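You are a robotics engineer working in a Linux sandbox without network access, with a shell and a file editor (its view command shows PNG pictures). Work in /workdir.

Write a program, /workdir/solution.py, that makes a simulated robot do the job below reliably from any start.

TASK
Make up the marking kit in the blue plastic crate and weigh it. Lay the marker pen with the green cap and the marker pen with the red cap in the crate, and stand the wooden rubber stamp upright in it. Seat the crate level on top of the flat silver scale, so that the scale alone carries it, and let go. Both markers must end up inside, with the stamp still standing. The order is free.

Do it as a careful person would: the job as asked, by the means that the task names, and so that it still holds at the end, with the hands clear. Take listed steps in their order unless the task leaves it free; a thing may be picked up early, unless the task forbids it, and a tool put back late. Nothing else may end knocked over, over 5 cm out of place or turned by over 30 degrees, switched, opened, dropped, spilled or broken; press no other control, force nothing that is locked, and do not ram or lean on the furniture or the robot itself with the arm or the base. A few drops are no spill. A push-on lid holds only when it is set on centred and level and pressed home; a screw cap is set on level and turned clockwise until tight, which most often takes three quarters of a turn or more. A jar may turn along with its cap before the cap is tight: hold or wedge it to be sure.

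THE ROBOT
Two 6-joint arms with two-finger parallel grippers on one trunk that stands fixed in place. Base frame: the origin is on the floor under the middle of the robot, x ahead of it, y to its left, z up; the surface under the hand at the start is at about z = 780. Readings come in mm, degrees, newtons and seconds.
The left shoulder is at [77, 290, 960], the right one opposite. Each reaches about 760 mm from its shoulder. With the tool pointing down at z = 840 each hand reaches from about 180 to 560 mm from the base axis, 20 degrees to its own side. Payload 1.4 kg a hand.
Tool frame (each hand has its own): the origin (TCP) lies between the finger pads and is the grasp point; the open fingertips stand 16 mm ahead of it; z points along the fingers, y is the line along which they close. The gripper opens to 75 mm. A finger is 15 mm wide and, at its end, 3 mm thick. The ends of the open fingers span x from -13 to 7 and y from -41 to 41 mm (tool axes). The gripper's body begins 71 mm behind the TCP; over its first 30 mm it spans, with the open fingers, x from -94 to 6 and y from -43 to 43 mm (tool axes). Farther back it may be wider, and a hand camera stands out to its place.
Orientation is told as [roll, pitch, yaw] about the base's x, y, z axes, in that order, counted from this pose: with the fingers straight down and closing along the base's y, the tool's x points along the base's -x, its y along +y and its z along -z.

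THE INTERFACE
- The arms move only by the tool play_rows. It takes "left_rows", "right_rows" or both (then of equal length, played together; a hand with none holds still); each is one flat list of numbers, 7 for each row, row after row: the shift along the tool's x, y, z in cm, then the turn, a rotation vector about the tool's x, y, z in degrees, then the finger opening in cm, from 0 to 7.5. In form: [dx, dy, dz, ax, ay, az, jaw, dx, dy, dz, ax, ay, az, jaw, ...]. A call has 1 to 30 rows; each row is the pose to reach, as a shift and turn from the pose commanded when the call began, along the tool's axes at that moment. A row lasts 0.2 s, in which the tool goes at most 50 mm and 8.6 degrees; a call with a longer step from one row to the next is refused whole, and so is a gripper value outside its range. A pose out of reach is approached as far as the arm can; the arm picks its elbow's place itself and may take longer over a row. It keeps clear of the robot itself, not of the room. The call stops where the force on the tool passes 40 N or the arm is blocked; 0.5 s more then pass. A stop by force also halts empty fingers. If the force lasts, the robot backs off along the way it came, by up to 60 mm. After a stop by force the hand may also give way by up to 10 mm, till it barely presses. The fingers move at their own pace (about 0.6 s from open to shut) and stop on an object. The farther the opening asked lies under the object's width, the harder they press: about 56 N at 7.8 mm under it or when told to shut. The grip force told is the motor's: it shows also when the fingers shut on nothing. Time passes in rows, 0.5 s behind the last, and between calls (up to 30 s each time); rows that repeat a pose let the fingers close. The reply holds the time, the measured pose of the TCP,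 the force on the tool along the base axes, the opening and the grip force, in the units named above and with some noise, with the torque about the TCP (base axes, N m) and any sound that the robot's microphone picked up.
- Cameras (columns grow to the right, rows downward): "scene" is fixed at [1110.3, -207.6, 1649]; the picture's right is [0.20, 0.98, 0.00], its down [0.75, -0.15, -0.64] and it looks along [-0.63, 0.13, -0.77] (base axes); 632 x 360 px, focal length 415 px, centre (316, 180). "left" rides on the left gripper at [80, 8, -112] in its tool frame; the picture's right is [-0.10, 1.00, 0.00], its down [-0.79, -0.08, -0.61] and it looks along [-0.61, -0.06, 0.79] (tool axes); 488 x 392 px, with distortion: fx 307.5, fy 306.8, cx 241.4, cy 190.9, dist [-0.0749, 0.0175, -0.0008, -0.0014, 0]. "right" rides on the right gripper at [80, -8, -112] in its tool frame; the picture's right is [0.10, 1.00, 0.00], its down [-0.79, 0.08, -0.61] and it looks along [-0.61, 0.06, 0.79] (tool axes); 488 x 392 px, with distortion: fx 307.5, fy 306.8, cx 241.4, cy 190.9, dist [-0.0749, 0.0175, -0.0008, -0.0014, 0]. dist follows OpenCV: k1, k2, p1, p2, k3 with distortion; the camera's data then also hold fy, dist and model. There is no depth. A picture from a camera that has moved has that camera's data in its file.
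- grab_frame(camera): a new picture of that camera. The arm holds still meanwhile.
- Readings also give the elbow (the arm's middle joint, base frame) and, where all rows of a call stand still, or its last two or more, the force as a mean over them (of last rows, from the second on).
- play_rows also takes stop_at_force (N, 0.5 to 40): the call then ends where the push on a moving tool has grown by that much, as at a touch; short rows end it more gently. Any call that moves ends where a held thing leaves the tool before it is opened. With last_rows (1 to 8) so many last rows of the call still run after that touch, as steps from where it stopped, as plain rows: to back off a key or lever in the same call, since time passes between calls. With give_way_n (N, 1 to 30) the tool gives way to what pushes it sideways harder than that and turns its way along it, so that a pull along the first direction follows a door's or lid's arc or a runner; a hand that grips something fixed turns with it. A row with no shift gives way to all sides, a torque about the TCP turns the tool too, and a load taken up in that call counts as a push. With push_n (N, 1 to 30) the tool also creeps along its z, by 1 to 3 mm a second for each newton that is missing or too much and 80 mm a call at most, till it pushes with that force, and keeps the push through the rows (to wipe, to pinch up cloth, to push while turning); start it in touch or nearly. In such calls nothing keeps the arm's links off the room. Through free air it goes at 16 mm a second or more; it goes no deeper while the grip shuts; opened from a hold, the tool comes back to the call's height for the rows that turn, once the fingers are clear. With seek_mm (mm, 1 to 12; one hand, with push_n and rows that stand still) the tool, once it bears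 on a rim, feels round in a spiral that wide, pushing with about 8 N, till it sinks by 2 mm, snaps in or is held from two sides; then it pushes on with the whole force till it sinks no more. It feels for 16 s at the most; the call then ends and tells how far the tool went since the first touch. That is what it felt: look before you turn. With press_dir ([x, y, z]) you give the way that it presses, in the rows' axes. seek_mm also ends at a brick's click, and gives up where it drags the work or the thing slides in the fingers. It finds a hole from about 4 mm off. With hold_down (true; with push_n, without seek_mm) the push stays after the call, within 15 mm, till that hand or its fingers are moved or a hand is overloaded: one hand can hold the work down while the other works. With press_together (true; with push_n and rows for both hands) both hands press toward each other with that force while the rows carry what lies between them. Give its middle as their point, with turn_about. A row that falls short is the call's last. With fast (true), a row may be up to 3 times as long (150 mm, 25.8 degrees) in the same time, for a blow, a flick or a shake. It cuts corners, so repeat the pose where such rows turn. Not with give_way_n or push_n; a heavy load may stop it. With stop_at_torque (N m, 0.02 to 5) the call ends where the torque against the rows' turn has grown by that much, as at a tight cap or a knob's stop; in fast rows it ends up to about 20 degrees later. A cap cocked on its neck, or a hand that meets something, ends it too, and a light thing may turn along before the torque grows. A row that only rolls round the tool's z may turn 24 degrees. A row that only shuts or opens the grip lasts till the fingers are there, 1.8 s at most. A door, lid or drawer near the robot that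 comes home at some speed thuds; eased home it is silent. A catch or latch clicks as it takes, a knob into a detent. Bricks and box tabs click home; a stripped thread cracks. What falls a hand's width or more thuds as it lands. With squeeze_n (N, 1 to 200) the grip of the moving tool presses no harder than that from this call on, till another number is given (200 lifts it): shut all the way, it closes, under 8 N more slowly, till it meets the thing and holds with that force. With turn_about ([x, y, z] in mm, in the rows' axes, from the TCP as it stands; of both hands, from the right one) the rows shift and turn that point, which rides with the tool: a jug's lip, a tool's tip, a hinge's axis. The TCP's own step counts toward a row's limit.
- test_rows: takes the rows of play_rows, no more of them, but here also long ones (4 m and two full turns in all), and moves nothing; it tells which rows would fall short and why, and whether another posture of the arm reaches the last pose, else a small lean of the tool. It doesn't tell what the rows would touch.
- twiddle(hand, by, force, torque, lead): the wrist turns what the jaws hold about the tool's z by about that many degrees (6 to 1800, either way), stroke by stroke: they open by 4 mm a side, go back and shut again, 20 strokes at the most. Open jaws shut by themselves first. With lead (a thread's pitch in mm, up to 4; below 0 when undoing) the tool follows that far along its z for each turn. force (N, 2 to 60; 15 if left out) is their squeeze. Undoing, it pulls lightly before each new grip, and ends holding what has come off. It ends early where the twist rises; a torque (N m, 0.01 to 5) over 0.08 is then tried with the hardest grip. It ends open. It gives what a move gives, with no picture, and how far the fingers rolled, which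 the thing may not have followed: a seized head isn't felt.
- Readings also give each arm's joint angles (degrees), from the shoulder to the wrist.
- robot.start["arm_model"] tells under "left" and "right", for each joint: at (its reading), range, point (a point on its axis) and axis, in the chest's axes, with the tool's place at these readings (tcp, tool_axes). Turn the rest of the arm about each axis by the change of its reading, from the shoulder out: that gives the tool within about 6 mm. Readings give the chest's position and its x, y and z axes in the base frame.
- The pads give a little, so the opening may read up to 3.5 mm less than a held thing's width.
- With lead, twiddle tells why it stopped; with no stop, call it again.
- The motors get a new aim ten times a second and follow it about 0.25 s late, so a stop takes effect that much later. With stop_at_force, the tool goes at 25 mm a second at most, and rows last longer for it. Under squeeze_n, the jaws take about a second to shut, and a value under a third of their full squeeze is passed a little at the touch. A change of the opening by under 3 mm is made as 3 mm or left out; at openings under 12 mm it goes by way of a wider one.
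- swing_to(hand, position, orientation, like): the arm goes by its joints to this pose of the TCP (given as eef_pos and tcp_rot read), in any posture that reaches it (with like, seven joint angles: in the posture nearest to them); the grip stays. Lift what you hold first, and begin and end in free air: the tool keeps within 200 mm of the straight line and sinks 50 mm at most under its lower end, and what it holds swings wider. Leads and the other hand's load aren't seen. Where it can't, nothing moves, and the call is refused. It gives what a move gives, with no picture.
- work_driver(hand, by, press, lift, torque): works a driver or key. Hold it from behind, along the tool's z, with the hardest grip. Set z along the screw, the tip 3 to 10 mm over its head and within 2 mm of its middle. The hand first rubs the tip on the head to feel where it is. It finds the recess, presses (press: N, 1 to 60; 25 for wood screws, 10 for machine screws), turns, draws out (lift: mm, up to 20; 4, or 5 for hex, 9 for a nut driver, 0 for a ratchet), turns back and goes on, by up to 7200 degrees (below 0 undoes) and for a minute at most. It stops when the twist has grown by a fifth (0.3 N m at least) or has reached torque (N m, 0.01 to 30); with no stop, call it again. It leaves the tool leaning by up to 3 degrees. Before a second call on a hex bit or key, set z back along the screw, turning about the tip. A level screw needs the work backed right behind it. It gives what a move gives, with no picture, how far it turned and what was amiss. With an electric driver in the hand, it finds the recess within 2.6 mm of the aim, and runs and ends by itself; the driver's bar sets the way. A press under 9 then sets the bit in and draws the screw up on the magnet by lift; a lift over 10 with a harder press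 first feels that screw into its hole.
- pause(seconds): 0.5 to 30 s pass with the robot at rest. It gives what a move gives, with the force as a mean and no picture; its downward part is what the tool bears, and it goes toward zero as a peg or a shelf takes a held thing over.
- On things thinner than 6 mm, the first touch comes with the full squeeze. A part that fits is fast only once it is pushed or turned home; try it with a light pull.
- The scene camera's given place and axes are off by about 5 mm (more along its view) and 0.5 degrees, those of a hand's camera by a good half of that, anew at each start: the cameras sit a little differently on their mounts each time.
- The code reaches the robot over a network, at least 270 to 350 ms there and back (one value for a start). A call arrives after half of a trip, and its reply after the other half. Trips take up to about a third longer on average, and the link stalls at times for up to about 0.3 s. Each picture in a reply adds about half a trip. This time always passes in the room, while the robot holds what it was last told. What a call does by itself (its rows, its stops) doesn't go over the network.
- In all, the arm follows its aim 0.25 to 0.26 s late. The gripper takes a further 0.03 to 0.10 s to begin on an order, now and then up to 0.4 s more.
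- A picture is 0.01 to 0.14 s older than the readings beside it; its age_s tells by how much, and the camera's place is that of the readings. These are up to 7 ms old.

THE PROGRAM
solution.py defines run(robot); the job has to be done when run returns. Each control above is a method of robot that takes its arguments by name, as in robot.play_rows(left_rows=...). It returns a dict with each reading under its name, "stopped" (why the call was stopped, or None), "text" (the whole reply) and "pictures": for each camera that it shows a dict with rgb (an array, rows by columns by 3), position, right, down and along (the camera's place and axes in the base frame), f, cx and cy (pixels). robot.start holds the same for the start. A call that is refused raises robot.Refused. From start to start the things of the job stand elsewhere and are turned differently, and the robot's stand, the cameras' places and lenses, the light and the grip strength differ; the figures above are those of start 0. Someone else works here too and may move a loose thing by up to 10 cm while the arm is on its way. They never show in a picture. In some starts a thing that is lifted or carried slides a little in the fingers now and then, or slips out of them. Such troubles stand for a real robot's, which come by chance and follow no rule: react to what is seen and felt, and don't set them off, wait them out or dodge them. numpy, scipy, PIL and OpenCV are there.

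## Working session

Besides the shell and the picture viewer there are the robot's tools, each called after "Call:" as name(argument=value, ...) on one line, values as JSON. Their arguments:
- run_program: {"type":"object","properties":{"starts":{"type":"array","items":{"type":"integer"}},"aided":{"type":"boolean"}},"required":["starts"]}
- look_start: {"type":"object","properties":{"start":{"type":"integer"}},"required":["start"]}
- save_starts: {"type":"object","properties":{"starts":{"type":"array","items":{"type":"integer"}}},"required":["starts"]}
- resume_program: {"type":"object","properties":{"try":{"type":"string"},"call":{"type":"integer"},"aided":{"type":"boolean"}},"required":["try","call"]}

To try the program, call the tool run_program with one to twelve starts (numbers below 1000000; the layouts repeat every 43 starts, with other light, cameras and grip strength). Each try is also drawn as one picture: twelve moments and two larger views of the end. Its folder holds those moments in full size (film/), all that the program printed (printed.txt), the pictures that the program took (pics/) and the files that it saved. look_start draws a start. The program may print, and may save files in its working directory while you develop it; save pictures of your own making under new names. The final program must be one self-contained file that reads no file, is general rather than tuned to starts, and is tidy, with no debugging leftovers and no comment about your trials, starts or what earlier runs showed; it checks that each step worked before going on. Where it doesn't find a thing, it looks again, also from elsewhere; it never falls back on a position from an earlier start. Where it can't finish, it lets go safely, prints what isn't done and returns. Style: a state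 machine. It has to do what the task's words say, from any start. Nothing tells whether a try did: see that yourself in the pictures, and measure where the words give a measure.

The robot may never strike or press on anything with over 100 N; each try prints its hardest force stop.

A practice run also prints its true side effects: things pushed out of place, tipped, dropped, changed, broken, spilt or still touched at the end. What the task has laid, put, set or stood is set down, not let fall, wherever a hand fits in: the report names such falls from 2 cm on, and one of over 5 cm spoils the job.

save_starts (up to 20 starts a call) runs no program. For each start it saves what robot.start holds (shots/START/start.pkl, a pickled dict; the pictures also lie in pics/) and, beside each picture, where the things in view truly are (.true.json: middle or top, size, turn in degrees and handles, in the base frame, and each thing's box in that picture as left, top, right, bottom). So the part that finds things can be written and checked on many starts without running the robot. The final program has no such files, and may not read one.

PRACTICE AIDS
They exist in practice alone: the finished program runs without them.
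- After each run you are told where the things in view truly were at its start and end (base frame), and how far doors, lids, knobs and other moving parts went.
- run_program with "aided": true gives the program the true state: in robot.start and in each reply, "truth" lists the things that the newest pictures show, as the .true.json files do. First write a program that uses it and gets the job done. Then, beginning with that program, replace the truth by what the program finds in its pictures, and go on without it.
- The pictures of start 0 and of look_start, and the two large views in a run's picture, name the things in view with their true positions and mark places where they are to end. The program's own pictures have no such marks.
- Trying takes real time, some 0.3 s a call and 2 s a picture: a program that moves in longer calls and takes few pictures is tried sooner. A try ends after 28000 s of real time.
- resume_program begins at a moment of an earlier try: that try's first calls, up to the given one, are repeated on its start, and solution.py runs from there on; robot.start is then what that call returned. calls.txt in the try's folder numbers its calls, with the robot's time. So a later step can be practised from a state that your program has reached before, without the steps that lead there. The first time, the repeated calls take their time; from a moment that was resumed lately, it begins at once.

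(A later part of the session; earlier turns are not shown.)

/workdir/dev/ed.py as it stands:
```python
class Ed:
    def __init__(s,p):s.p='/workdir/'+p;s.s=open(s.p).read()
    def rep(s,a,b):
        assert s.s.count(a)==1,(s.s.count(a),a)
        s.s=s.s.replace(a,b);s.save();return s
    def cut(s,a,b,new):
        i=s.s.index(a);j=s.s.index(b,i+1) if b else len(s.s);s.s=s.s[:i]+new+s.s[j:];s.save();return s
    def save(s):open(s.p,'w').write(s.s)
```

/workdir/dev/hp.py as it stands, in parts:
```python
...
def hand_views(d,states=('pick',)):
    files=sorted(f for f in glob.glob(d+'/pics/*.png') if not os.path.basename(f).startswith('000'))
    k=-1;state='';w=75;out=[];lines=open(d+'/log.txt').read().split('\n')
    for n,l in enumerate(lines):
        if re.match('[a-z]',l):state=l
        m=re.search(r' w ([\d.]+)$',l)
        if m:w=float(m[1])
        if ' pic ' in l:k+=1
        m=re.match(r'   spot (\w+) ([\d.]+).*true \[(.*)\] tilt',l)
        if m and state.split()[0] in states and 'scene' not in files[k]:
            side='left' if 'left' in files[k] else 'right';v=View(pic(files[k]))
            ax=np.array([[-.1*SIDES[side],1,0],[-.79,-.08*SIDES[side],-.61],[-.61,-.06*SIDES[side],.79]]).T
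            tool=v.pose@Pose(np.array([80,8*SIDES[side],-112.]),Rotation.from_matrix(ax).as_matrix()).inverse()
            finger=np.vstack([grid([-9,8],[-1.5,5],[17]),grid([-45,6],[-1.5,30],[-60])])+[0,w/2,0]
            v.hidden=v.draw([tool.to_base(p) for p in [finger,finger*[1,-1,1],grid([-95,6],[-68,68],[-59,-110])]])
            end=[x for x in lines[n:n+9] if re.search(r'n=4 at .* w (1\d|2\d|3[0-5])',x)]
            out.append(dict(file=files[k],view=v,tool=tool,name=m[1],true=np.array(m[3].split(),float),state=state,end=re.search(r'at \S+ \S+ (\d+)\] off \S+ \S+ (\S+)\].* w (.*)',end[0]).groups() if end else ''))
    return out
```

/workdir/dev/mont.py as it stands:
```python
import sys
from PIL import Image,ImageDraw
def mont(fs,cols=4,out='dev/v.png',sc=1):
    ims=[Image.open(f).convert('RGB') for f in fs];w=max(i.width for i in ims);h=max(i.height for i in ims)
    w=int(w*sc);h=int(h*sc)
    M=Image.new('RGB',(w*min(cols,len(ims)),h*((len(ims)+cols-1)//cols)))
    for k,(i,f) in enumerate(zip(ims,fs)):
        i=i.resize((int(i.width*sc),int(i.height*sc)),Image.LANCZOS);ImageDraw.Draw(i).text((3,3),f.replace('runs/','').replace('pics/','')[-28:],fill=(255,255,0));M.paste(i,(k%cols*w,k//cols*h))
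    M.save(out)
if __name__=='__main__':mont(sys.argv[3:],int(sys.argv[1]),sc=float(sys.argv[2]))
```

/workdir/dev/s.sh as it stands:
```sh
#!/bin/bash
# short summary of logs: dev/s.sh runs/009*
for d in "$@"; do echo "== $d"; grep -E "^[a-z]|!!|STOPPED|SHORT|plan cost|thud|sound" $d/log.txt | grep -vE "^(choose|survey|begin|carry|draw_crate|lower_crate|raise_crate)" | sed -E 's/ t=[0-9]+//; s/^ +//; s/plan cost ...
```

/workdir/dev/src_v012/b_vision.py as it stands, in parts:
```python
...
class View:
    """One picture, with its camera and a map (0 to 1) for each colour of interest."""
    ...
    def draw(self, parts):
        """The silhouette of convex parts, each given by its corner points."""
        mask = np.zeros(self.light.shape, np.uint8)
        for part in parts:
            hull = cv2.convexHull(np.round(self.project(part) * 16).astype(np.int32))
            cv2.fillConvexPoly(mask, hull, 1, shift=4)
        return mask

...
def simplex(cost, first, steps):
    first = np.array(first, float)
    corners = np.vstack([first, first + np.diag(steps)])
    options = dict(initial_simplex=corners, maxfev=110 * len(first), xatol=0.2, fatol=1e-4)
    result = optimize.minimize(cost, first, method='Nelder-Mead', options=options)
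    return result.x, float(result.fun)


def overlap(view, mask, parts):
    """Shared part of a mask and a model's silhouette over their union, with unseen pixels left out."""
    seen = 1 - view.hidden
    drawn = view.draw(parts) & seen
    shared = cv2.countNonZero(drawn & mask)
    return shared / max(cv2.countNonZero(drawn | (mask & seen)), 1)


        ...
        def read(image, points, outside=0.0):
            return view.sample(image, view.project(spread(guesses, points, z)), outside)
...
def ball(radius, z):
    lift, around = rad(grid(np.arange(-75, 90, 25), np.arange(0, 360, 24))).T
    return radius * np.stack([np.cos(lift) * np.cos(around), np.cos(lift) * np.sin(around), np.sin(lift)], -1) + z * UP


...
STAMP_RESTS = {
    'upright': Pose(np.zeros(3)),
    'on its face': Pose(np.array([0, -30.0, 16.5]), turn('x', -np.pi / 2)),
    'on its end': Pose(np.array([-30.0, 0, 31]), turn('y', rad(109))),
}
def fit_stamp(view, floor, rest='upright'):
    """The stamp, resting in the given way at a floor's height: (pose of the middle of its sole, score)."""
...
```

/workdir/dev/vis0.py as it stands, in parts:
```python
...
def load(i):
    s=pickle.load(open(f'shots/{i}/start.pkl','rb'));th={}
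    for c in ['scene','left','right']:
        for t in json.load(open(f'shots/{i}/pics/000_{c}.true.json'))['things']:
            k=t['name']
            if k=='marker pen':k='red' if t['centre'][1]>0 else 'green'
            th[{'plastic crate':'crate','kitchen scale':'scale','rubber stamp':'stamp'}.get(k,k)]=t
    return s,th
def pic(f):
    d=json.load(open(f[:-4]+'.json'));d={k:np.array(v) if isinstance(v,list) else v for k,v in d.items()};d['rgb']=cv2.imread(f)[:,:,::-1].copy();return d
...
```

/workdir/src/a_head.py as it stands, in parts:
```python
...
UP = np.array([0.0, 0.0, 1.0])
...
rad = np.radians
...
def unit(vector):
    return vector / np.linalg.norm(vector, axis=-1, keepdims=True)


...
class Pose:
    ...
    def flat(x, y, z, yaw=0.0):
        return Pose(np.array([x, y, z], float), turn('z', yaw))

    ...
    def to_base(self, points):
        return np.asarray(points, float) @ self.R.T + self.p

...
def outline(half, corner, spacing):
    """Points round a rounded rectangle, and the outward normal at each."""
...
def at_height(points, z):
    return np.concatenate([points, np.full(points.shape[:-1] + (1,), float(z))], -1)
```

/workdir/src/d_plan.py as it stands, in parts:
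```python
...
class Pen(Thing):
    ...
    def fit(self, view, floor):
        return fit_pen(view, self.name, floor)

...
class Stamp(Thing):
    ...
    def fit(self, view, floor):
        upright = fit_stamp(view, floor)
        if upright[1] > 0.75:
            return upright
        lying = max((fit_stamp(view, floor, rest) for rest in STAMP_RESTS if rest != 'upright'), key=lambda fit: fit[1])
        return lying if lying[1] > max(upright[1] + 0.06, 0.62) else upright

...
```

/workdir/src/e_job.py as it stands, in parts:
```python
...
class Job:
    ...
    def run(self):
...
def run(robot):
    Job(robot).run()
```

```bash
cd /workdir; dev/s.sh runs/014_start{2,7,13}; awk '/^pick .*stamp/{f=1} f' runs/014_start2/log.txt | grep -v "nudge miss" | head -90 | cut -c1-150
```

```text
== runs/014_start2
grip_crate #5 ;pick #24 green;c 2.6 tilt 17  [410 -175 796] r sq40;set_down #36 ;c 2.1 tilt 23 at [-20 -20 21];pick #45 red;c 5.4 tilt 23  [596 418 795] l sq40;set_down #57 ;c 1.9 tilt 24 at [-120 -37 21];pick #66 stamp;c 14.1 tilt 31  [498 385 840] l sq20;#78 STOPPED stopped in row 18 (left hand): the held thing left the tool; the commanded pose is now the measured one;#78 SHORT stopped in row 18 (left hand) the held thing left the tool; the commanded pose is now the measured one;!! Setback('the left arm was stopped: stopped in row 18 (left hand): the held thing left the tool; the commanded pose is now the measured one');recover #78 ;search #83 stamp;pick #85 stamp;c 5.4 tilt 16  [529 250 811] l sq40;set_down #95 ;c 2.4 tilt 15 at [60 40 12];search #103 stamp;grip_crate #117 ;check_kit #154 ;search #160 stamp;finish #175 ;

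== runs/014_start7
search #5 stamp;grip_crate #7 ;pick #28 green;c 0.6 tilt 0  [439 -325 796] r sq40;pick #31 green;c 1.6 tilt 26  [395 -272 795] r sq40;#39 STOPPED stopped in row 1 (right hand): the force on the tool passed its limit at 40 N (the readings are from after the stop); the commanded pose is now the measured one;#39 SHORT stopped in row 1 (right hand) the force on the tool passed its limit at 40 N (the readings are from after the stop); the commanded pose is now the measured one;!! Setback('the fingers did not get the green marker (26 mm)');recover #39 ;pick #44 green;c 1.6 tilt 26  [413 -268 795] r sq40;set_down #56 ;c 0.5 tilt 22 at [-17 -19 21];pick #64 stamp;c 6.2 tilt 39  [432 176 797] l sq40;pick #67 stamp;c 18.3 tilt 40 RELAY [428 200 787] l sq20;pick #70 stamp;c 3.8 tilt 38  [422 217 797] l sq40;pick #73 stamp;c 18.3 tilt 40 RELAY [424 206 787] l sq20;pick #76 stamp;c 3.8 tilt 38  [421 218 797] l sq40;!! Setback('the fingers did not get the stamp (0 mm)');recover #84 ;pick #90 stamp;c 3.8 tilt 38  [421 211 797] l sq40;!! Setback('the fingers did not get the stamp (0 mm)');recover #98 ;pick #104 stamp;c 3.8 tilt 38  [419 208 797] l sq40;rake #107 red;pick #117 red;c 17.7 tilt 35 RELAY [721 213 795] l sq40;rake #121 red;pick #130 red;c 7.0 tilt 22  [670 224 796] l sq40;set_down #143 ;c 2.9 tilt 12 at [-120 20 21];grip_crate #152 ;check_kit #185 ;finish #191 ;

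== runs/014_start13
search #5 stamp;pick #7 red;c 4.8 tilt 21  [652 334 796] l sq40;set_down #21 ;c 0.5 tilt 0 at [-81 19 21];pick #29 stamp;c 3.2 tilt 23  [477 326 799] l sq40;set_down #41 ;c 1.1 tilt 23 at [0 0 12];pick #49 green;c 12.8 tilt 33  [385 -267 794] r sq40;#57 STOPPED stopped in row 1 (right hand): the held thing left the tool; the commanded pose is now the measured one;#57 SHORT stopped in row 1 (right hand) the held thing left the tool; the commanded pose is now the measured one;!! Setback('the fingers did not get the green marker (0 mm)');recover #57 ;rake #62 green;!! Setback('the green marker is out of reach');recover #62 ;rake #64 green;!! Setback('the green marker is out of reach');recover #64 ;rake #66 green;!! Setback('the green marker is out of reach');recover #66 ;rake #68 green;!! Setback('the green marker is out of reach');recover #68 ;rake #70 green;!! Setback('the green marker is out of reach');recover #70 ;rake #72 green;!! Setback('the green marker is out of reach');recover #72 ;grip_crate #74 ;!! Setback('the right arm was stopped: out of reach');recover #102 ;#106 SHORT right hand out of reach, approached as far as the arm can row 16 (row 16: joint 4 at its end (1 is at the shoulder); short by 11.0 mm and 3.0 degrees);!! Setback('the right arm was stopped: out of reach');recover #106 ;grip_crate #110 ;check_kit #137 ;finish #143 ;

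pick #66 t=158 stamp
   plan cost 14.1 tilt 31 into=True tool [498 385 840] l sq20
   #67 l n=2 at [211 426 1060] off [0 0 -2] [-0 0 -0] F [-0 -0 -1] w 74.6
   #68 l n=19 at [470 439 928] off [-2 1 2] [0 0 -0] F [-4 -3 -0] w 74.6
   #69 pic left
   spot stamp 0.93 [477 402 780] yaw -177 up 1.0 err [-9 14] -0 | true [486 388 819] tilt 0
   #70 l n=3 at [463 430 890] off [-1 2 -5] [0 1 -0] F [5 4 -1] w 74.6
   #71 pic left
   spot stamp 0.93 [478 401 780] yaw 3 up 1.0 err [-8 13] 0 | true [486 388 819] tilt 0
   #72 l n=4 at [478 406 866] off [1 3 6] [1 -0 -0] F [1 1 1] w 74.6
   #73 l n=6 at [481 398 833] off [1 3 5] [1 -1 -0] F [-2 0 3] w 74.6
   #74 l n=4 at [480 396 830] off [0 1 2] [0 -0 0] F [-2 -1 1] w 29.8
   #75 l n=6 at [466 414 870] off [-3 -3 -8] [-1 1 0] F [1 1 -3] w 29.7
carry #75 t=187 
   #76 l n=23 at [433 272 1014] off [-1 1 2] [-0 0 0] F [-1 0 1] w 28.5
   #77 pic scene
   crate [475.8 191.2 0.3 0.0] err [4 -1 0] 1.3 tilt 0
   held: model [-9 -2 7] true [-4 -8 13] tilt 60
   #78 STOPPED stopped in row 18 (left hand): the held thing left the tool; the commanded pose is now the measured one
   #78 SHORT stopped in row 18 (left hand) the held thing left the tool; the commanded pose is now the measured one
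   #78 l n=21 at [425 260 936] off [-41 55 6] [-10 1 19] F [1 -1 2] w 0.0
   !! Setback('the left arm was stopped: stopped in row 18 (left hand): the held thing left the tool; the commanded pose is now the measured one')
recover #78 t=199 
   #79 l n=2 at [425 260 936] off [-0 0 -0] [0 0 0] F [0 -0 1] w 60.4
   #80 l n=7 at [420 249 1000] off [-0 1 -5] [0 1 -0] F [-1 2 -2] w 60.4
survey #80 t=203 
   #81 l n=22 at [211 427 1062] off [1 1 -0] [0 0 -0] F [1 -1 2] w 60.4
   #83 pic scene
   crate [475.9 191.2 0.3 0.0] err [4 -1 0] 1.3 tilt 0
   fit_plate [593 -105 780] 7 0.48 true [591 -108 789]
   fit_plate [729 -322 780] 0 0.46
   spot stamp 0.34 [511 256 792] yaw 4 up 1.0 IN err [-17 -0] 21 | true [528 256 814] tilt 108
choose #83 t=209 
search #83 t=209 stamp
   #84 l n=26 at [480 224 980] off [-3 -0 2] [-1 -0 0] F [-8 4 -4] w 60.4
   #85 pic left
   spot stamp 0.69 [532 249 792] yaw -18 up 1.0 IN err [4 -7] -1 | true [528 256 814] tilt 108
choose #85 t=219 
choose_thing #85 t=219 
pick #85 t=219 stamp
   plan cost 5.4 tilt 16 into=True tool [529 250 811] l sq40
   #86 l n=2 at [481 224 980] off [-2 0 2] [-0 -0 0] F [0 0 -1] w 75.0
   #87 l n=18 at [496 249 916] off [-1 -0 5] [0 -0 -0] F [-2 1 0] w 75.0
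   #88 pic left
   spot stamp 0.27 [546 256 792] yaw -6 up 1.0 IN err [18 0] 11 | true [528 256 814] tilt 108
   #89 l n=5 at [523 251 873] off [-2 -2 2] [-0 0 -0] F [-3 0 -1] w 75.0
   #90 pic left
   spot stamp 0.25 [513 261 792] yaw -8 up 1.0 IN err [-15 5] 9 | true [528 256 814] tilt 108
   #91 l n=5 at [504 259 820] off [-2 -2 -5] [-0 1 0] F [8 -2 -1] w 75.0
   #92 l n=3 at [514 261 816] off [3 -2 6] [-0 -1 -0] F [2 -0 2] w 75.0
   #93 l n=4 at [512 261 815] off [2 -2 5] [-0 -1 -0] F [-2 -1 1] w 27.5
   #94 l n=6 at [496 260 860] off [-4 1 -9] [0 1 -0] F [1 0 -3] w 27.5
carry #94 t=242 
   #95 l n=6 at [502 224 918] off [-1 1 2] [-0 -0 -0] F [-1 -0 -1] w 27.5
set_down #95 t=246 
   plan cost 2.4 tilt 15 at [60 40 12]
   #96 l n=10 at [533 228 832] off [0 -3 5] [-0 -0 0] F [-4 -0 1] w 27.5
   #97 l n=5 at [534 231 816] off [2 -2 7] [-0 -0 0] F [-0 -1 2] w 27.5
   #98 l n=2 at [534 231 816] off [2 -2 7] [-0 -0 0] F [-2 -0 1] w 67.5
   #99 l n=12 at [506 224 909] off [-2 1 -9] [0 1 -0] F [-2 1 -4] w 67.5
   #100 pic left
   spot stamp 0.00 | true [549 232 814] tilt 108
survey #100 t=255 
   #101 l n=19 at [211 427 1063] off [1 1 0] [0 -0 0] F [2 1 2] w 67.5
   #103 pic scene
   crate [475.9 191.2 0.3 0.0] err [4 -1 0] 1.3 tilt 0
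   fit_plate [593 -105 780] 7 0.48 true [591 -108 789]
   fit_plate [729 -322 780] 0 0.46
   spot stamp 0.00 | true [549 232 814] tilt 108
choose #103 t=262 
search #103 t=262 stamp
   #104 l n=27 at [463 226 970] off [-1 0 1] [-0 -0 0] F [-4 2 -1] w 67.5
   #105 pic left
   spot stamp 0.50 [554 225 792] yaw 19 up 1.0 IN err [5 -7] 11 | true [549 232 814] tilt 108
   #107 l n=44 at [310 490 908] off [-1 -0 2] [1 -0 -0] F [-2 -5 0] w 67.5
   #108 pic left
   spot stamp 0.00 | true [549 232 814] tilt 108
   #109 l n=8 at [463 466 961] off [-3 0 -0] [0 0 0] F [-4 -3 -0] w 67.5
   #110 pic left
   spot stamp 0.00 | true [549 232 814] tilt 108
   #111 l n=8 at [383 618 909] off [1 -0 3] [0 -1 -0] F [-5 -8 -1] w 67.5
   #112 pic left
   spot stamp 0.00 | true [549 232 814] tilt 108
   #113 l n=21 at [415 199 972] off [1 2 2] [-0 -1 0] F [-4 -0 -0] w 67.5
   #114 pic left
   spot stamp 0.39 [539 229 792] yaw 28 up 1.0 IN err [-10 -3] 20 | true [549 232 814] tilt 108
   #116 l n=32 at [494 202 963] off [-2 1 1] [-0 0 0] F [-4 3 0] w 67.5
   #117 pic left
   spot stamp 0.56 [555 226 792] yaw 18 up 1.0 IN err [6 -6] 10 | true [549 232 814] tilt 108
choose #117 t=306 
```

```bash
cd /workdir; awk '/^pick #28/{f=1} /^pick #90/{f=0} f' runs/014_start7/log.txt | grep -vE "fit_plate|^choose|pic scene" | cut -c1-135 | sed -n '1,28p;66,125p'
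```

```text
pick #28 t=55 green
   plan cost 0.6 tilt 0 into=True tool [439 -325 796] r sq40
   #29 r n=2 at [211 -427 1060] off [0 -1 -2] [0 0 -0] F [-0 -0 -2] w 50.4
   #30 r n=15 at [440 -326 867] off [1 -1 1] [0 -0 -0] F [-4 0 1] w 50.4
   #31 pic right
   spot green 0.82 [399 -269 789] yaw -162 up 1.0 err [3 -9] 5 | true [396 -260 790] tilt 60
pick #31 t=66 green
   plan cost 1.6 tilt 26 into=True tool [395 -272 795] r sq40
   #32 r n=2 at [440 -326 867] off [1 -1 1] [0 -0 -0] F [-5 -0 -1] w 50.4
   #33 r n=8 at [371 -298 854] off [0 0 -1] [-0 1 0] F [4 0 -0] w 50.4
   #34 pic right
   spot green 0.97 [394 -271 789] yaw -170 up 1.0 err [-2 -12] -3 | true [396 -259 790] tilt 54
   #35 r n=3 at [380 -281 829] off [2 0 5] [0 -1 0] F [0 -1 2] w 50.4
      nudge miss [0.5 0.6 5.9]
   #36 pic right
   spot green 0.90 [393 -266 789] yaw -168 up 1.0 err [-3 -7] -1 | true [396 -259 790] tilt 54
   #37 r n=2 at [380 -274 806] off [-2 -0 1] [0 0 -0] F [-6 -0 0] w 50.4
      nudge miss [-3.5 -0.7 -3.5]
   #38 r n=4 at [382 -272 802] off [-9 -4 15] [0 2 -1] F [-8 -3 16] w 50.2
      nudge miss [-7.0 -3.7 13.5]
   #39 STOPPED stopped in row 1 (right hand): the force on the tool passed its limit at 40 N (the readings are from after the stop); th
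   #39 SHORT stopped in row 1 (right hand) the force on the tool passed its limit at 40 N (the readings are from after the stop); the c
   #39 r n=4 at [387 -275 801] off [-4 -7 13] [-1 1 -1] F [-0 0 0] w 25.8
   !! Setback('the fingers did not get the green marker (26 mm)')
recover #39 t=80 
   #40 r n=2 at [384 -264 805] off [-3 11 5] [3 1 1] F [-1 2 4] w 59.6
   #41 r n=8 at [371 -274 868] off [-3 1 -5] [-0 1 -0] F [1 1 -3] w 60.0
survey #41 t=83 
   #62 r n=27 at [212 -428 1064] off [2 -2 2] [-0 -0 -0] F [2 -1 2] w 41.6
   crate [514.9 -51.1 -1.8 0.0] err [12 3 0] -0.8 tilt 0
   spot red 0.90 [757 198 789] yaw -105 up 1.0 err [14 5] 0 | true [743 193 789] tilt 0
   spot stamp 0.00 | true [436 157 819] tilt 0
pick #64 t=132 stamp
   plan cost 6.2 tilt 39 into=True tool [432 176 797] l sq40
   #65 l n=2 at [212 426 1063] off [2 -0 0] [-0 -0 0] F [-0 0 0] w 75.0
   #66 l n=18 at [416 247 881] off [3 2 6] [0 -1 1] F [1 1 2] w 75.0
   #67 pic left
   spot stamp 0.70 [450 146 811] yaw -67 up -0.3 err [-0 23] -10 | true [436 157 819] tilt 0
pick #67 t=146 stamp
   plan cost 18.3 tilt 40 into=False tool [428 200 787] l sq20
   #68 l n=2 at [415 247 880] off [3 2 6] [0 -1 1] F [-0 1 2] w 75.0
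   #69 l n=4 at [403 267 860] off [1 -2 -2] [0 1 0] F [3 0 0] w 75.0
   #70 pic left
   spot stamp 0.61 [424 212 780] yaw 113 up 1.0 err [-12 55] -10 | true [436 157 819] tilt 0
pick #70 t=153 stamp
   plan cost 3.8 tilt 38 into=True tool [422 217 797] l sq40
   #71 l n=2 at [403 267 860] off [0 -2 -2] [-0 1 0] F [3 0 -1] w 75.0
   #72 l n=4 at [396 280 874] off [1 -2 -2] [-1 -0 -0] F [3 0 -0] w 75.0
   #73 pic left
   spot stamp 0.68 [445 151 811] yaw -69 up -0.3 err [-4 29] -12 | true [436 157 819] tilt 0
pick #73 t=160 stamp
   plan cost 18.3 tilt 40 into=False tool [424 206 787] l sq20
   #74 l n=2 at [396 280 874] off [1 -2 -2] [-1 -0 -0] F [3 0 -1] w 75.0
   #75 l n=4 at [401 275 866] off [2 1 4] [0 -0 0] F [-1 -2 2] w 75.0
   #76 pic left
   spot stamp 0.59 [423 213 780] yaw 112 up 1.0 err [-13 56] -11 | true [436 157 819] tilt 0
pick #76 t=167 stamp
   plan cost 3.8 tilt 38 into=True tool [421 218 797] l sq40
   #77 l n=2 at [401 275 866] off [2 -0 4] [0 -0 0] F [-1 -1 1] w 75.0
   #78 l n=4 at [394 280 872] off [-1 -4 -4] [-1 1 -1] F [1 -0 -2] w 75.0
   #79 pic left
   spot stamp 0.62 [425 212 780] yaw 114 up 1.0 err [-11 55] -9 | true [436 157 819] tilt 0
   #80 l n=3 at [410 257 860] off [3 -0 6] [-1 -1 -0] F [-0 1 2] w 75.0
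      nudge miss [4.2 3.2 9.8]
   #81 pic left
   spot stamp 0.60 [424 206 780] yaw 114 up 1.0 err [-12 49] -9 | true [436 157 819] tilt 0
   #82 l n=6 at [418 220 811] off [4 -1 7] [-0 -1 -0] F [-1 -0 1] w 75.0
      nudge miss [0.9 -0.4 0.5]
   #83 l n=4 at [421 214 799] off [3 3 14] [-1 -1 0] F [-8 2 8] w 74.8
      nudge miss [-0.8 3.2 7.3]
   #84 l n=4 at [427 212 795] off [9 1 10] [-0 -2 0] F [-1 0 4] w 0.0
   !! Setback('the fingers did not get the stamp (0 mm)')
recover #84 t=184 
   #85 l n=2 at [402 202 798] off [-15 -10 13] [-4 4 -0] F [-5 2 11] w 59.6
   #86 l n=9 at [395 223 860] off [-1 -2 -5] [0 1 0] F [2 -1 -3] w 60.4
survey #86 t=189 
   #88 l n=50 at [213 427 1063] off [2 1 1] [-0 -0 0] F [-2 -1 -3] w 60.4
   crate [514.9 -51.1 -1.8 0.0] err [12 3 0] -0.8 tilt 0
   spot red 0.90 [757 198 789] yaw -105 up 1.0 err [14 5] 0 | true [743 193 789] tilt 0
   spot stamp 0.00 | true [436 157 819] tilt 0
```

```bash
cd /workdir; cat > dev/pics.py <<'E'
# dev/pics.py run call1 call2 ... -> montage of pictures taken at those call numbers
import sys,glob,os,re,subprocess
d=sys.argv[1];files=sorted(f for f in glob.glob(d+'/pics/*.png') if not os.path.basename(f).startswith('000'))
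nums=[int(m[1]) for m in re.finditer(r'#(\d+) pic',open(d+'/log.txt').read())]
sel=[files[nums.index(int(a))] for a in sys.argv[3:]]
subprocess.run(['python3','dev/mont.py',sys.argv[2],'1']+sel);print(sel)
E
python3 dev/pics.py runs/014_start7 3 34 36 67 70 73 79
```

```text
['runs/014_start7/pics/042_right.png', 'runs/014_start7/pics/044_right.png', 'runs/014_start7/pics/085_left.png', 'runs/014_start7/pics/089_left.png', 'runs/014_start7/pics/093_left.png', 'runs/014_start7/pics/100_left.png']
```

View /workdir/dev/v.png

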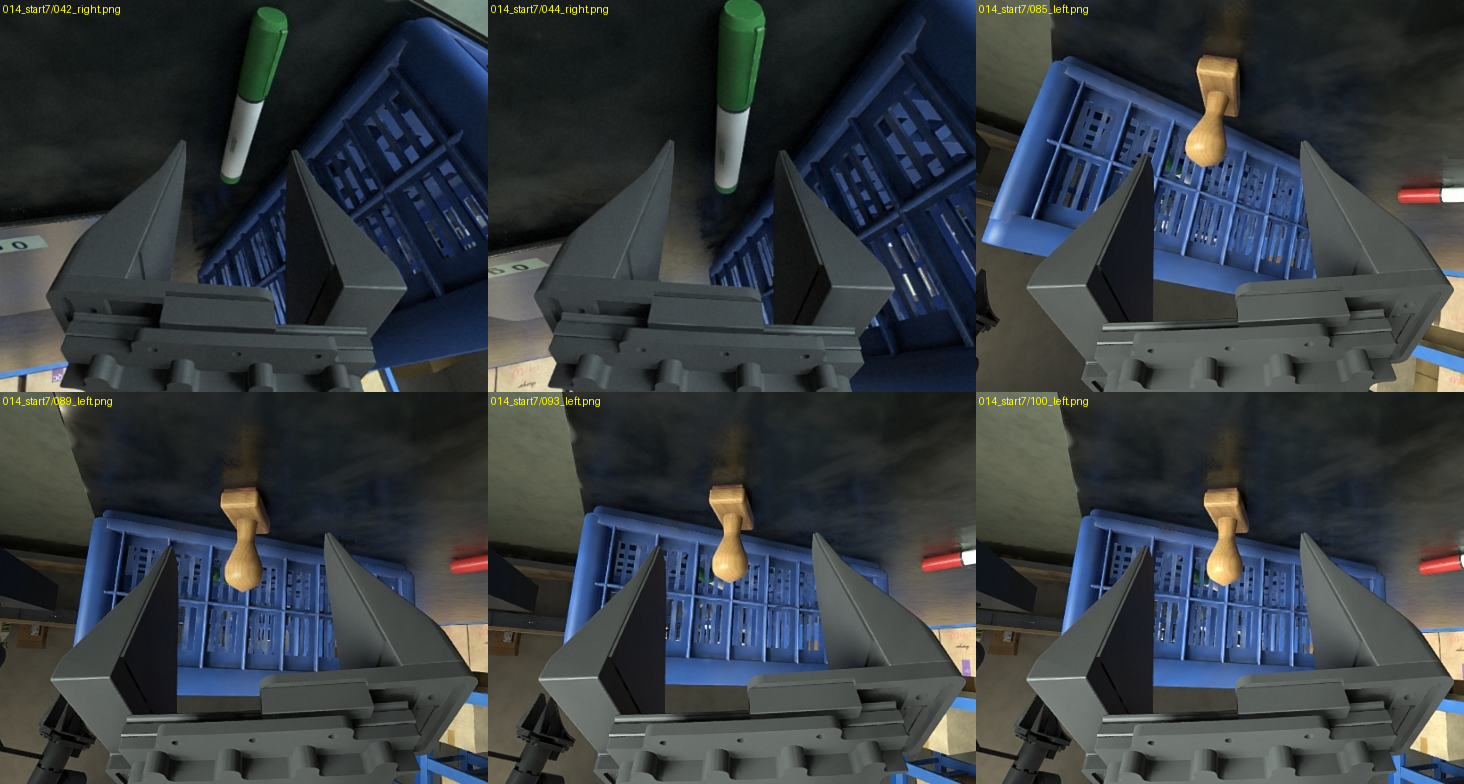

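```bash
cd /workdir; awk '/^pick #49/{f=1} /^rake #64/{f=0} f' runs/014_start13/log.txt | grep -vE "^choose|pic scene" | cut -c1-135; awk '/^grip_crate #74/{f=1} /^check_kit/{f=0} f' runs/014_start13/log.txt | grep -vE "^choose|pic |nudge" | cut -c1-150 | sed -n '1,48p';  python3 dev/pics.py runs/014_start13 3 49 52 54 62 90 110
```

```text
pick #49 t=135 green
   plan cost 12.8 tilt 33 into=True tool [385 -267 794] r sq40
   #50 r n=2 at [211 -426 1063] off [0 0 0] [0 0 -0] F [2 0 2] w 49.9
   #51 r n=22 at [367 -308 852] off [-0 -2 3] [-0 -0 -1] F [2 1 1] w 49.9
   #52 pic right
   spot green 0.74 [399 -273 789] yaw -89 up 1.0 err [2 -6] 1 | true [397 -267 789] tilt 0
   #53 r n=4 at [388 -297 818] off [-4 -3 1] [-0 1 -1] F [-3 0 1] w 49.9
      nudge miss [-3.0 -1.9 -3.0]
   #54 pic right
   spot green 0.77 [397 -277 789] yaw -91 up 1.0 err [-0 -10] -1 | true [397 -267 789] tilt 0
   #55 r n=1 at [399 -291 812] off [4 -3 4] [-0 -1 0] F [-0 -1 3] w 49.9
      nudge miss [7.1 -0.0 3.6]
   #56 r n=5 at [408 -284 809] off [17 -5 26] [1 -5 -0] F [-5 -5 15] w 49.9
      nudge miss [12.6 -1.9 21.2]
   #57 STOPPED stopped in row 1 (right hand): the held thing left the tool; the commanded pose is now the measured one
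   #57 SHORT stopped in row 1 (right hand) the held thing left the tool; the commanded pose is now the measured one
   #57 r n=4 at [413 -281 817] off [22 -2 34] [1 -6 -0] F [1 -2 1] w 0.0
   !! Setback('the fingers did not get the green marker (0 mm)')
recover #57 t=170 
   #58 r n=2 at [413 -282 816] off [-0 -0 -0] [-0 -0 -0] F [-2 -0 1] w 60.3
   #59 r n=7 at [398 -301 874] off [-4 -1 -9] [-1 1 -0] F [-0 1 -3] w 60.3
survey #59 t=173 
   #60 r n=22 at [213 -425 1058] off [2 1 -4] [0 0 1] F [1 0 -1] w 60.3
   crate [558.3 64.1 -1.2 0.0] err [-2 4 0] -1.2 tilt 0
   fit_plate [548 -222 780] -2 0.56 true [555 -227 789]
   fit_plate [714 -454 780] 0 0.54
   spot green 0.88 [408 -262 789] yaw -91 up 1.0 err [-18 4] 2 | true [426 -266 790] tilt 124
rake #62 t=180 green
   !! Setback('the green marker is out of reach')
recover #62 t=180 
   #63 r n=2 at [212 -426 1059] off [1 0 -3] [0 0 1] F [1 -0 -2] w 60.3
survey #63 t=184 
   crate [558.3 64.0 -1.2 0.0] err [-2 4 0] -1.2 tilt 0
   fit_plate [548 -222 780] -2 0.56 true [555 -227 789]
   fit_plate [714 -454 780] 0 0.54
   spot green 0.87 [408 -261 789] yaw -91 up 1.0 err [-18 5] 2 | true [426 -266 790] tilt 124
grip_crate #74 t=209 
   goal [548 -212 0 0]
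   plan_crate_grip 1.3 [-90 -144 145] tilt 30
   #75 r n=2 at [211 -426 1060] off [1 0 -2] [0 0 0] F [1 0 -3] w 75.1
   #76 r n=20 at [439 -70 992] off [-3 -2 3] [0 0 0] F [-4 -3 -2] w 75.1
   crate [558.3 64.0 -1.2 0.0] err [-2 4 0] -1.2 tilt 0
   fit_rim [0.0 5.9 0.0] 0.8 0.88
   #79 r n=4 at [455 -67 975] off [-0 2 6] [1 -0 0] F [3 2 3] w 75.1
   #80 r n=5 at [460 -71 942] off [-1 3 6] [1 -0 -0] F [-0 0 1] w 75.1
   #81 r n=3 at [466 -73 925] off [1 2 7] [0 -1 -0] F [-0 -1 2] w 75.1
   #82 r n=4 at [469 -70 927] off [3 6 8] [3 -0 -1] F [-4 -4 0] w 10.7
   crate [558.9 69.3 -0.7 0.0] err [-3 3 -1] -0.7 tilt 0
raise_crate #83 t=227 
   #84 r n=13 at [469 -37 971] off [3 7 1] [5 -0 -2] F [-4 -6 -3] w 10.4
   crate [561.9 73.6 -0.1 11.0] err [-1 6 3] -0.1 tilt 10 scale [555 -227] stamp 10
   #86 r n=2 at [469 -34 975] off [3 10 -2] [5 -0 -1] F [-4 -7 -6] w 10.4
   crate [561.2 75.1 -0.2 11.0] err [-1 5 1] -0.2 tilt 11 scale [555 -227] stamp 11
draw_crate #87 t=233 
   #88 r n=10 at [469 -91 970] off [7 28 -11] [6 -0 0] F [4 6 -2] w 10.4
   crate [557.2 29.2 1.6 11.0] err [-0 5 4] -0.4 tilt 9 scale [555 -227] stamp 9
   #90 r n=10 at [463 -169 979] off [2 25 -11] [5 1 2] F [6 6 -1] w 11.6
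   crate [554.7 -43.9 4.1 11.0] err [3 3 15] 1.1 tilt 5 scale [555 -227] stamp 5
   #92 r n=10 at [459 -236 986] off [2 34 -3] [7 0 4] F [5 5 2] w 10.4
   crate [549.4 -114.1 2.5 11.0] err [-1 -1 10] 0.5 tilt 6 scale [555 -227] stamp 6
   #94 r n=11 at [461 -317 979] off [5 33 -2] [8 -1 4] F [2 5 1] w 10.4
   crate [555.0 -186.7 1.4 9.0] err [-3 -2 10] 1.4 tilt 1 scale [555 -227] stamp 1
   #96 r n=4 at [458 -345 976] off [8 30 -2] [7 -1 4] F [2 4 -1] w 10.4
   crate [556.3 -212.1 0.5 8.2] err [-2 -2 12] 1.5 tilt 0 scale [555 -227] stamp 0
lower_crate #97 t=249 
   #98 r n=9 at [454 -360 974] off [9 29 15] [6 -3 4] F [5 4 9] w 9.9
   crate [554.3 -213.4 -1.8 3.0] err [-3 4 5] 1.2 tilt 0 scale [555 -227] stamp 0
   #100 r n=11 at [452 -369 970] off [13 27 41] [5 -7 3] F [-3 5 16] w 9.9
   crate [548.3 -213.2 -5.0 0.0] err [-9 4 -4] -3.0 tilt 2 scale [555 -228] stamp 2
   #102 r n=9 at [464 -377 967] off [25 18 65] [3 -11 3] F [-6 4 23] w 9.9
   !! Setback('the right arm was stopped: out of reach')
recover #102 t=259 
   #103 r n=2 at [445 -394 914] off [-19 -18 -55] [-3 9 -3] F [-0 1 3] w 60.3
   #104 r n=5 at [412 -398 921] off [-16 -5 -62] [-1 10 -2] F [2 2 -2] w 60.6
survey #104 t=263 
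   #106 SHORT right hand out of reach, approached as far as the arm can row 16 (row 16: joint 4 at its end (1 is at the shoulder); short by 11.0 mm an
   #106 r n=49 at [191 -364 1040] off [-22 60 -22] [-4 11 -18] F [1 -2 2] w 60.3
   !! Setback('the right arm was stopped: out of reach')
recover #106 t=274 
   #107 r n=2 at [191 -364 1040] off [0 0 -0] [0 0 0] F [0 -1 1] w 60.3
survey #107 t=275 
   #108 r n=6 at [208 -426 1060] off [-2 0 -2] [1 1 0] F [0 3 -2] w 60.3
   crate [492.0 -304.5 19.3 0.0] err [-10 3 0] -1.7 tilt 1
   fit_plate [707 -528 780] 10 0.12 true [555 -228 789]Traceback (most recent call last):
  File "/workdir/dev/pics.py", line 5, in <module>
    sel=[files[nums.index(int(a))] for a in sys.argv[3:]]
               ~~~~~~~~~~^^^^^^^^
ValueError: 90 is not in list
```

```bash
cd /workdir
cat > dev/t.py <<'E'
exec(open('dev/hp.py').read())
H=hand_views('runs/014_start2',('pick','search','set_down','check_kit'))
H=[h for h in H if h['name']=='stamp']
ims=[]
for h in H:
    v=h['view'];rgb=pic(h['file'])['rgb']
    w=v.colour['wood']
    if (w>0.5).sum()<150:continue
    ys,xs=np.nonzero(w>0.5);cy,cx=int(np.median(ys)),int(np.median(xs))
    def crop(a):return np.pad(a,((80,80),(80,80),(0,0)))[cy:cy+160,cx:cx+160]
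    ims.append(np.vstack([crop(rgb),crop(np.dstack([w*255]*3).astype(np.uint8))]))
    print(h['file'][-12:],h['true'],[round(fit_stamp(v,792 if h['true'][1]<340 else 780,r)[1],2) for r in STAMP_RESTS])
cv2.imwrite('dev/v.png',cv2.resize(np.hstack(ims[:9])[...,::-1],None,fx=1.1,fy=1.1))
E
python3 dev/t.py
```

```text
089_left.png [486. 388. 819.] [0.95, 0.52, 0.66]
091_left.png [486. 388. 819.] [0.95, 0.52, 0.66]
108_left.png [528. 256. 814.] [0.7, 0.58, 0.68]
112_left.png [528. 256. 814.] [0.27, 0.28, 0.32]
114_left.png [528. 256. 814.] [0.25, 0.31, 0.31]
126_left.png [549. 232. 814.] [0.22, 0.23, 0.3]
131_left.png [549. 232. 814.] [0.51, 0.44, 0.56]
137_left.png [549. 232. 814.] [0.0, 0.0, 0.0]
142_left.png [549. 232. 814.] [0.4, 0.52, 0.53]
145_left.png [549. 232. 814.] [0.57, 0.5, 0.6]
186_left.png [671. -41. 833.] [0.43, 0.49, 0.52]
191_left.png [671. -41. 833.] [0.36, 0.33, 0.39]
03_right.png [671. -41. 833.] [0.48, 0.57, 0.55]
05_right.png [671. -41. 833.] [0.61, 0.61, 0.59]
```

View /workdir/dev/v.png

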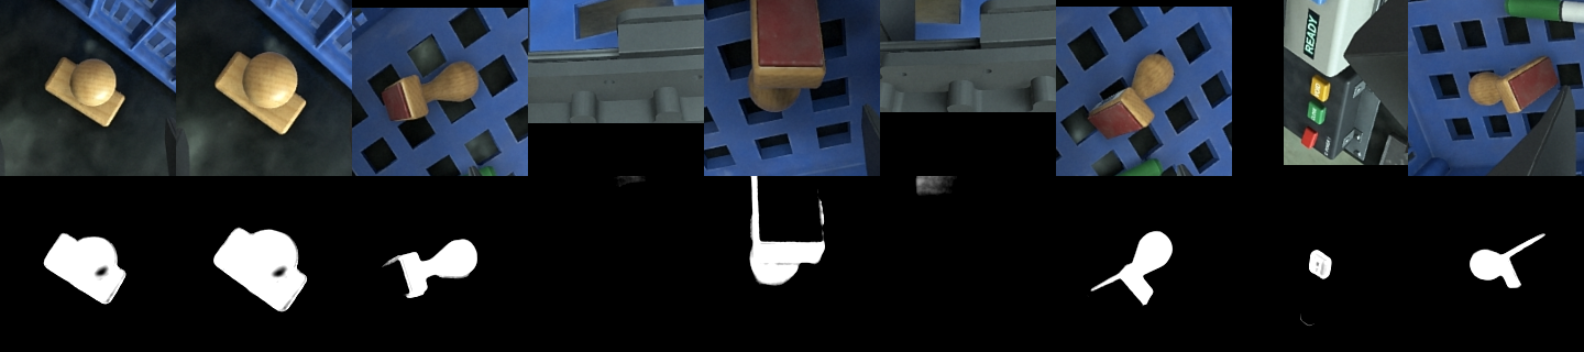

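```bash
cd /workdir; cat > dev/allviews.py <<'E'
exec(open('dev/hp.py').read())
out=[]
for d in sorted(glob.glob('runs/0[0-9][0-9]_*')):
    if d<'runs/008' or not os.path.exists(d+'/log.txt') or d.startswith('runs/013'):continue
    for h in hand_views(d,('pick','search','set_down','check_kit')):
        out.append(dict(file=h['file'],hidden=h['view'].hidden,tool=(h['tool'].p,h['tool'].R),name=h['name'],true=h['true'],state=h['state'].split()[0],tilt=h['tilt']))
pickle.dump(out,open('dev/views.pkl','wb'));print(len(out))
E
python3 - <<'E'
import sys;sys.path.insert(0,'dev')
from ed import Ed
Ed('dev/hp.py').rep(r"true \[(.*)\] tilt'",r"true \[(.*)\] tilt (\S+)'").rep("state=state,end","state=state,tilt=m[4],end")
E
python3 dev/allviews.py
cat > dev/shape.py <<'E'
exec(open('dev/hp.py').read())
V=pickle.load(open('dev/views.pkl','rb'))
def ring(r,z):
    a=rad(np.arange(0,360,20));return np.stack([r*np.cos(a),r*np.sin(a),0*a+z],-1)
def parts(s):
    hx,hy,z0,z1,r0,zw,rw,z2,r2,R,zk=s
    o=outline(np.array([hx,hy]),3,400)[0]
    return [np.vstack([at_height(o,z0),at_height(o,z1)]),np.vstack([ring(r0,z1),ring(rw,zw)]),np.vstack([ring(rw,zw),ring(r2,z2)]),np.vstack([ring(r2,z2),ball(R,zk),[[0,0,zk+R]]])]
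s0=np.array([31,16,4,22,9,30,6.5,40,8.5,17,61.])
S=[]
for h in V:
    if h['name']!='stamp' or h['tilt']!='0' or h['state']!='pick':continue
    v=View(pic(h['file']));v.hidden=h['hidden'];floor=h['true'][2]-39
    p,sc=fit_stamp(v,floor)
    if p is None or sc<.55:continue
    ray=p.p+35*UP-v.pose.p;va=np.degrees(np.arccos(-unit(ray)[2]))
    m=(v.colour['wood']>0.5)&(v.draw([p.p+ball(70,35)])>0);m&=v.light>np.median(v.light[m])-0.7
    S.append([v,ndimage.binary_fill_holes(m).astype(np.uint8),p,unit(ray),np.zeros(4),va,h])
S=sorted(S,key=lambda s:-s[5]);S=S[:14:2]+S[14::4];print([int(s[5]) for s in S])
def pose(x,u):return Pose.flat(*(x[2].p+[u[0],u[1],0]+u[3]*x[3]),x[2].yaw+rad(u[2]))
s=s0.copy()
for it in range(3):
    P=parts(s)
    for x in S:
        c=lambda u:-overlap(x[0],x[1],[pose(x,u).to_base(q) for q in P])
        x[4],val=simplex(c,x[4],[3,3,5,12]);x[4],val=simplex(c,x[4],[2,2,3,5]);x.append(-val)
    print(np.round([x[-1] for x in S],2))
    free=[1,2,3,4,5,6,7,8,9]
    def c(t):
        q=s.copy();q[free]=t;P=parts(q)
        return -np.mean([overlap(x[0],x[1],[pose(x,x[4]).to_base(w) for w in P]) for x in S])
    t,val=simplex(c,s[free],[1]*len(free));s[free]=t;print(s.round(1),val)
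for x in S:print(int(x[5]),x[6]['file'][5:],(x[2].p+39*UP-x[6]['true']).round(),(pose(x,x[4]).p+39*UP-x[6]['true']).round())
E
python3 dev/shape.py
```

```text
322
[68, 67, 66, 65, 63, 55, 54, 53, 43, 24, 19, 14, 11, 7, 6, 2]
[0.76 0.75 0.79 0.77 0.82 0.91 0.86 0.87 0.87 0.9  0.94 0.95 0.93 0.88
 0.87 0.94]
[31.  15.8  4.  17.3 10.2 31.   7.4 41.8  8.1 17.  61. ] -0.8724690472158227
[0.77 0.78 0.82 0.79 0.84 0.93 0.89 0.9  0.91 0.9  0.93 0.95 0.96 0.89
 0.88 0.94]
[31.  15.8  4.  17.3 10.2 31.   7.4 42.3  8.1 17.  61. ] -0.8795474131064309
[0.77 0.78 0.82 0.8  0.84 0.93 0.89 0.9  0.91 0.9  0.93 0.95 0.96 0.89
 0.88 0.94]
[31.  15.8  4.  17.3 10.2 32.   7.4 42.3  8.1 17.  61. ] -0.8797893364319831
68 014_start7/pics/119_left.png [-7. 29.  0.] [  8. -11.  -8.]
67 014_start7/pics/102_left.png [-5. 31.  0.] [  9. -10. -10.]
66 014_start7/pics/093_left.png [ 1. 19.  0.] [  9.  -6. -12.]
65 014_start7/pics/100_left.png [-5. 35.  0.] [ 11. -11. -15.]
63 014_start7/pics/085_left.png [4. 9. 0.] [ 10.  -8. -13.]
55 014_start20/pics/048_left.png [11.  6.  0.] [13.  6. -1.]
54 012_start12/pics/060_left.png [21. 13.  0.] [18. 11.  4.]
53 012_start12/pics/077_left.png [20. 10.  0.] [18.  8.  3.]
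43 014_start1/pics/089_left.png [-11.   2.   0.] [ -1.   8. -11.]
24 009_start0/pics/113_left.png [ 3. -5.  0.] [ 8. -5. -9.]
19 009_start0/pics/094_left.png [ 0. -8.  0.] [ 1. -8. -1.]
14 014_start8/pics/042_left.png [-4.  0.  0.] [ -0.  -1. -11.]
11 014_start1/pics/095_left.png [-7. -2.  0.] [-6. -2.  0.]
7 012_start7/pics/065_left.png [-6. -1.  0.] [ -6.  -3. -14.]
6 012_start7/pics/068_left.png [-8. -5.  0.] [ -8.  -7. -18.]
2 009_start2/pics/094_left.png [-4.  3.  0.] [ -3.   2. -13.]
```

```bash
cd /workdir; cat >> dev/shape.py <<'E'
ims=[]
for x in S[:1]+S[3:6]+S[7:9]+S[11:12]+S[13:15]:
    rgb=pic(x[6]['file'])['rgb'].copy();dr=x[0].draw([pose(x,x[4]).to_base(w) for w in parts(s)])
    ys,xs=np.nonzero(dr);cy,cx=int(ys.mean()),int(xs.mean())
    crop=lambda a:cv2.resize(np.pad(a,((70,70),(50,50))+((0,0),)*(a.ndim-2))[cy:cy+140,cx:cx+100],None,fx=2,fy=2,interpolation=cv2.INTER_NEAREST)
    a=np.ascontiguousarray(crop(rgb));b=np.dstack([crop(x[1])*255,crop(dr)*255,crop(x[0].hidden)*200]).astype(np.uint8)
    ims.append(np.vstack([a,b]))
cv2.imwrite('dev/v.png',np.hstack(ims)[...,::-1])
E
python3 dev/shape.py >/dev/null
```

```text
(no output)
```

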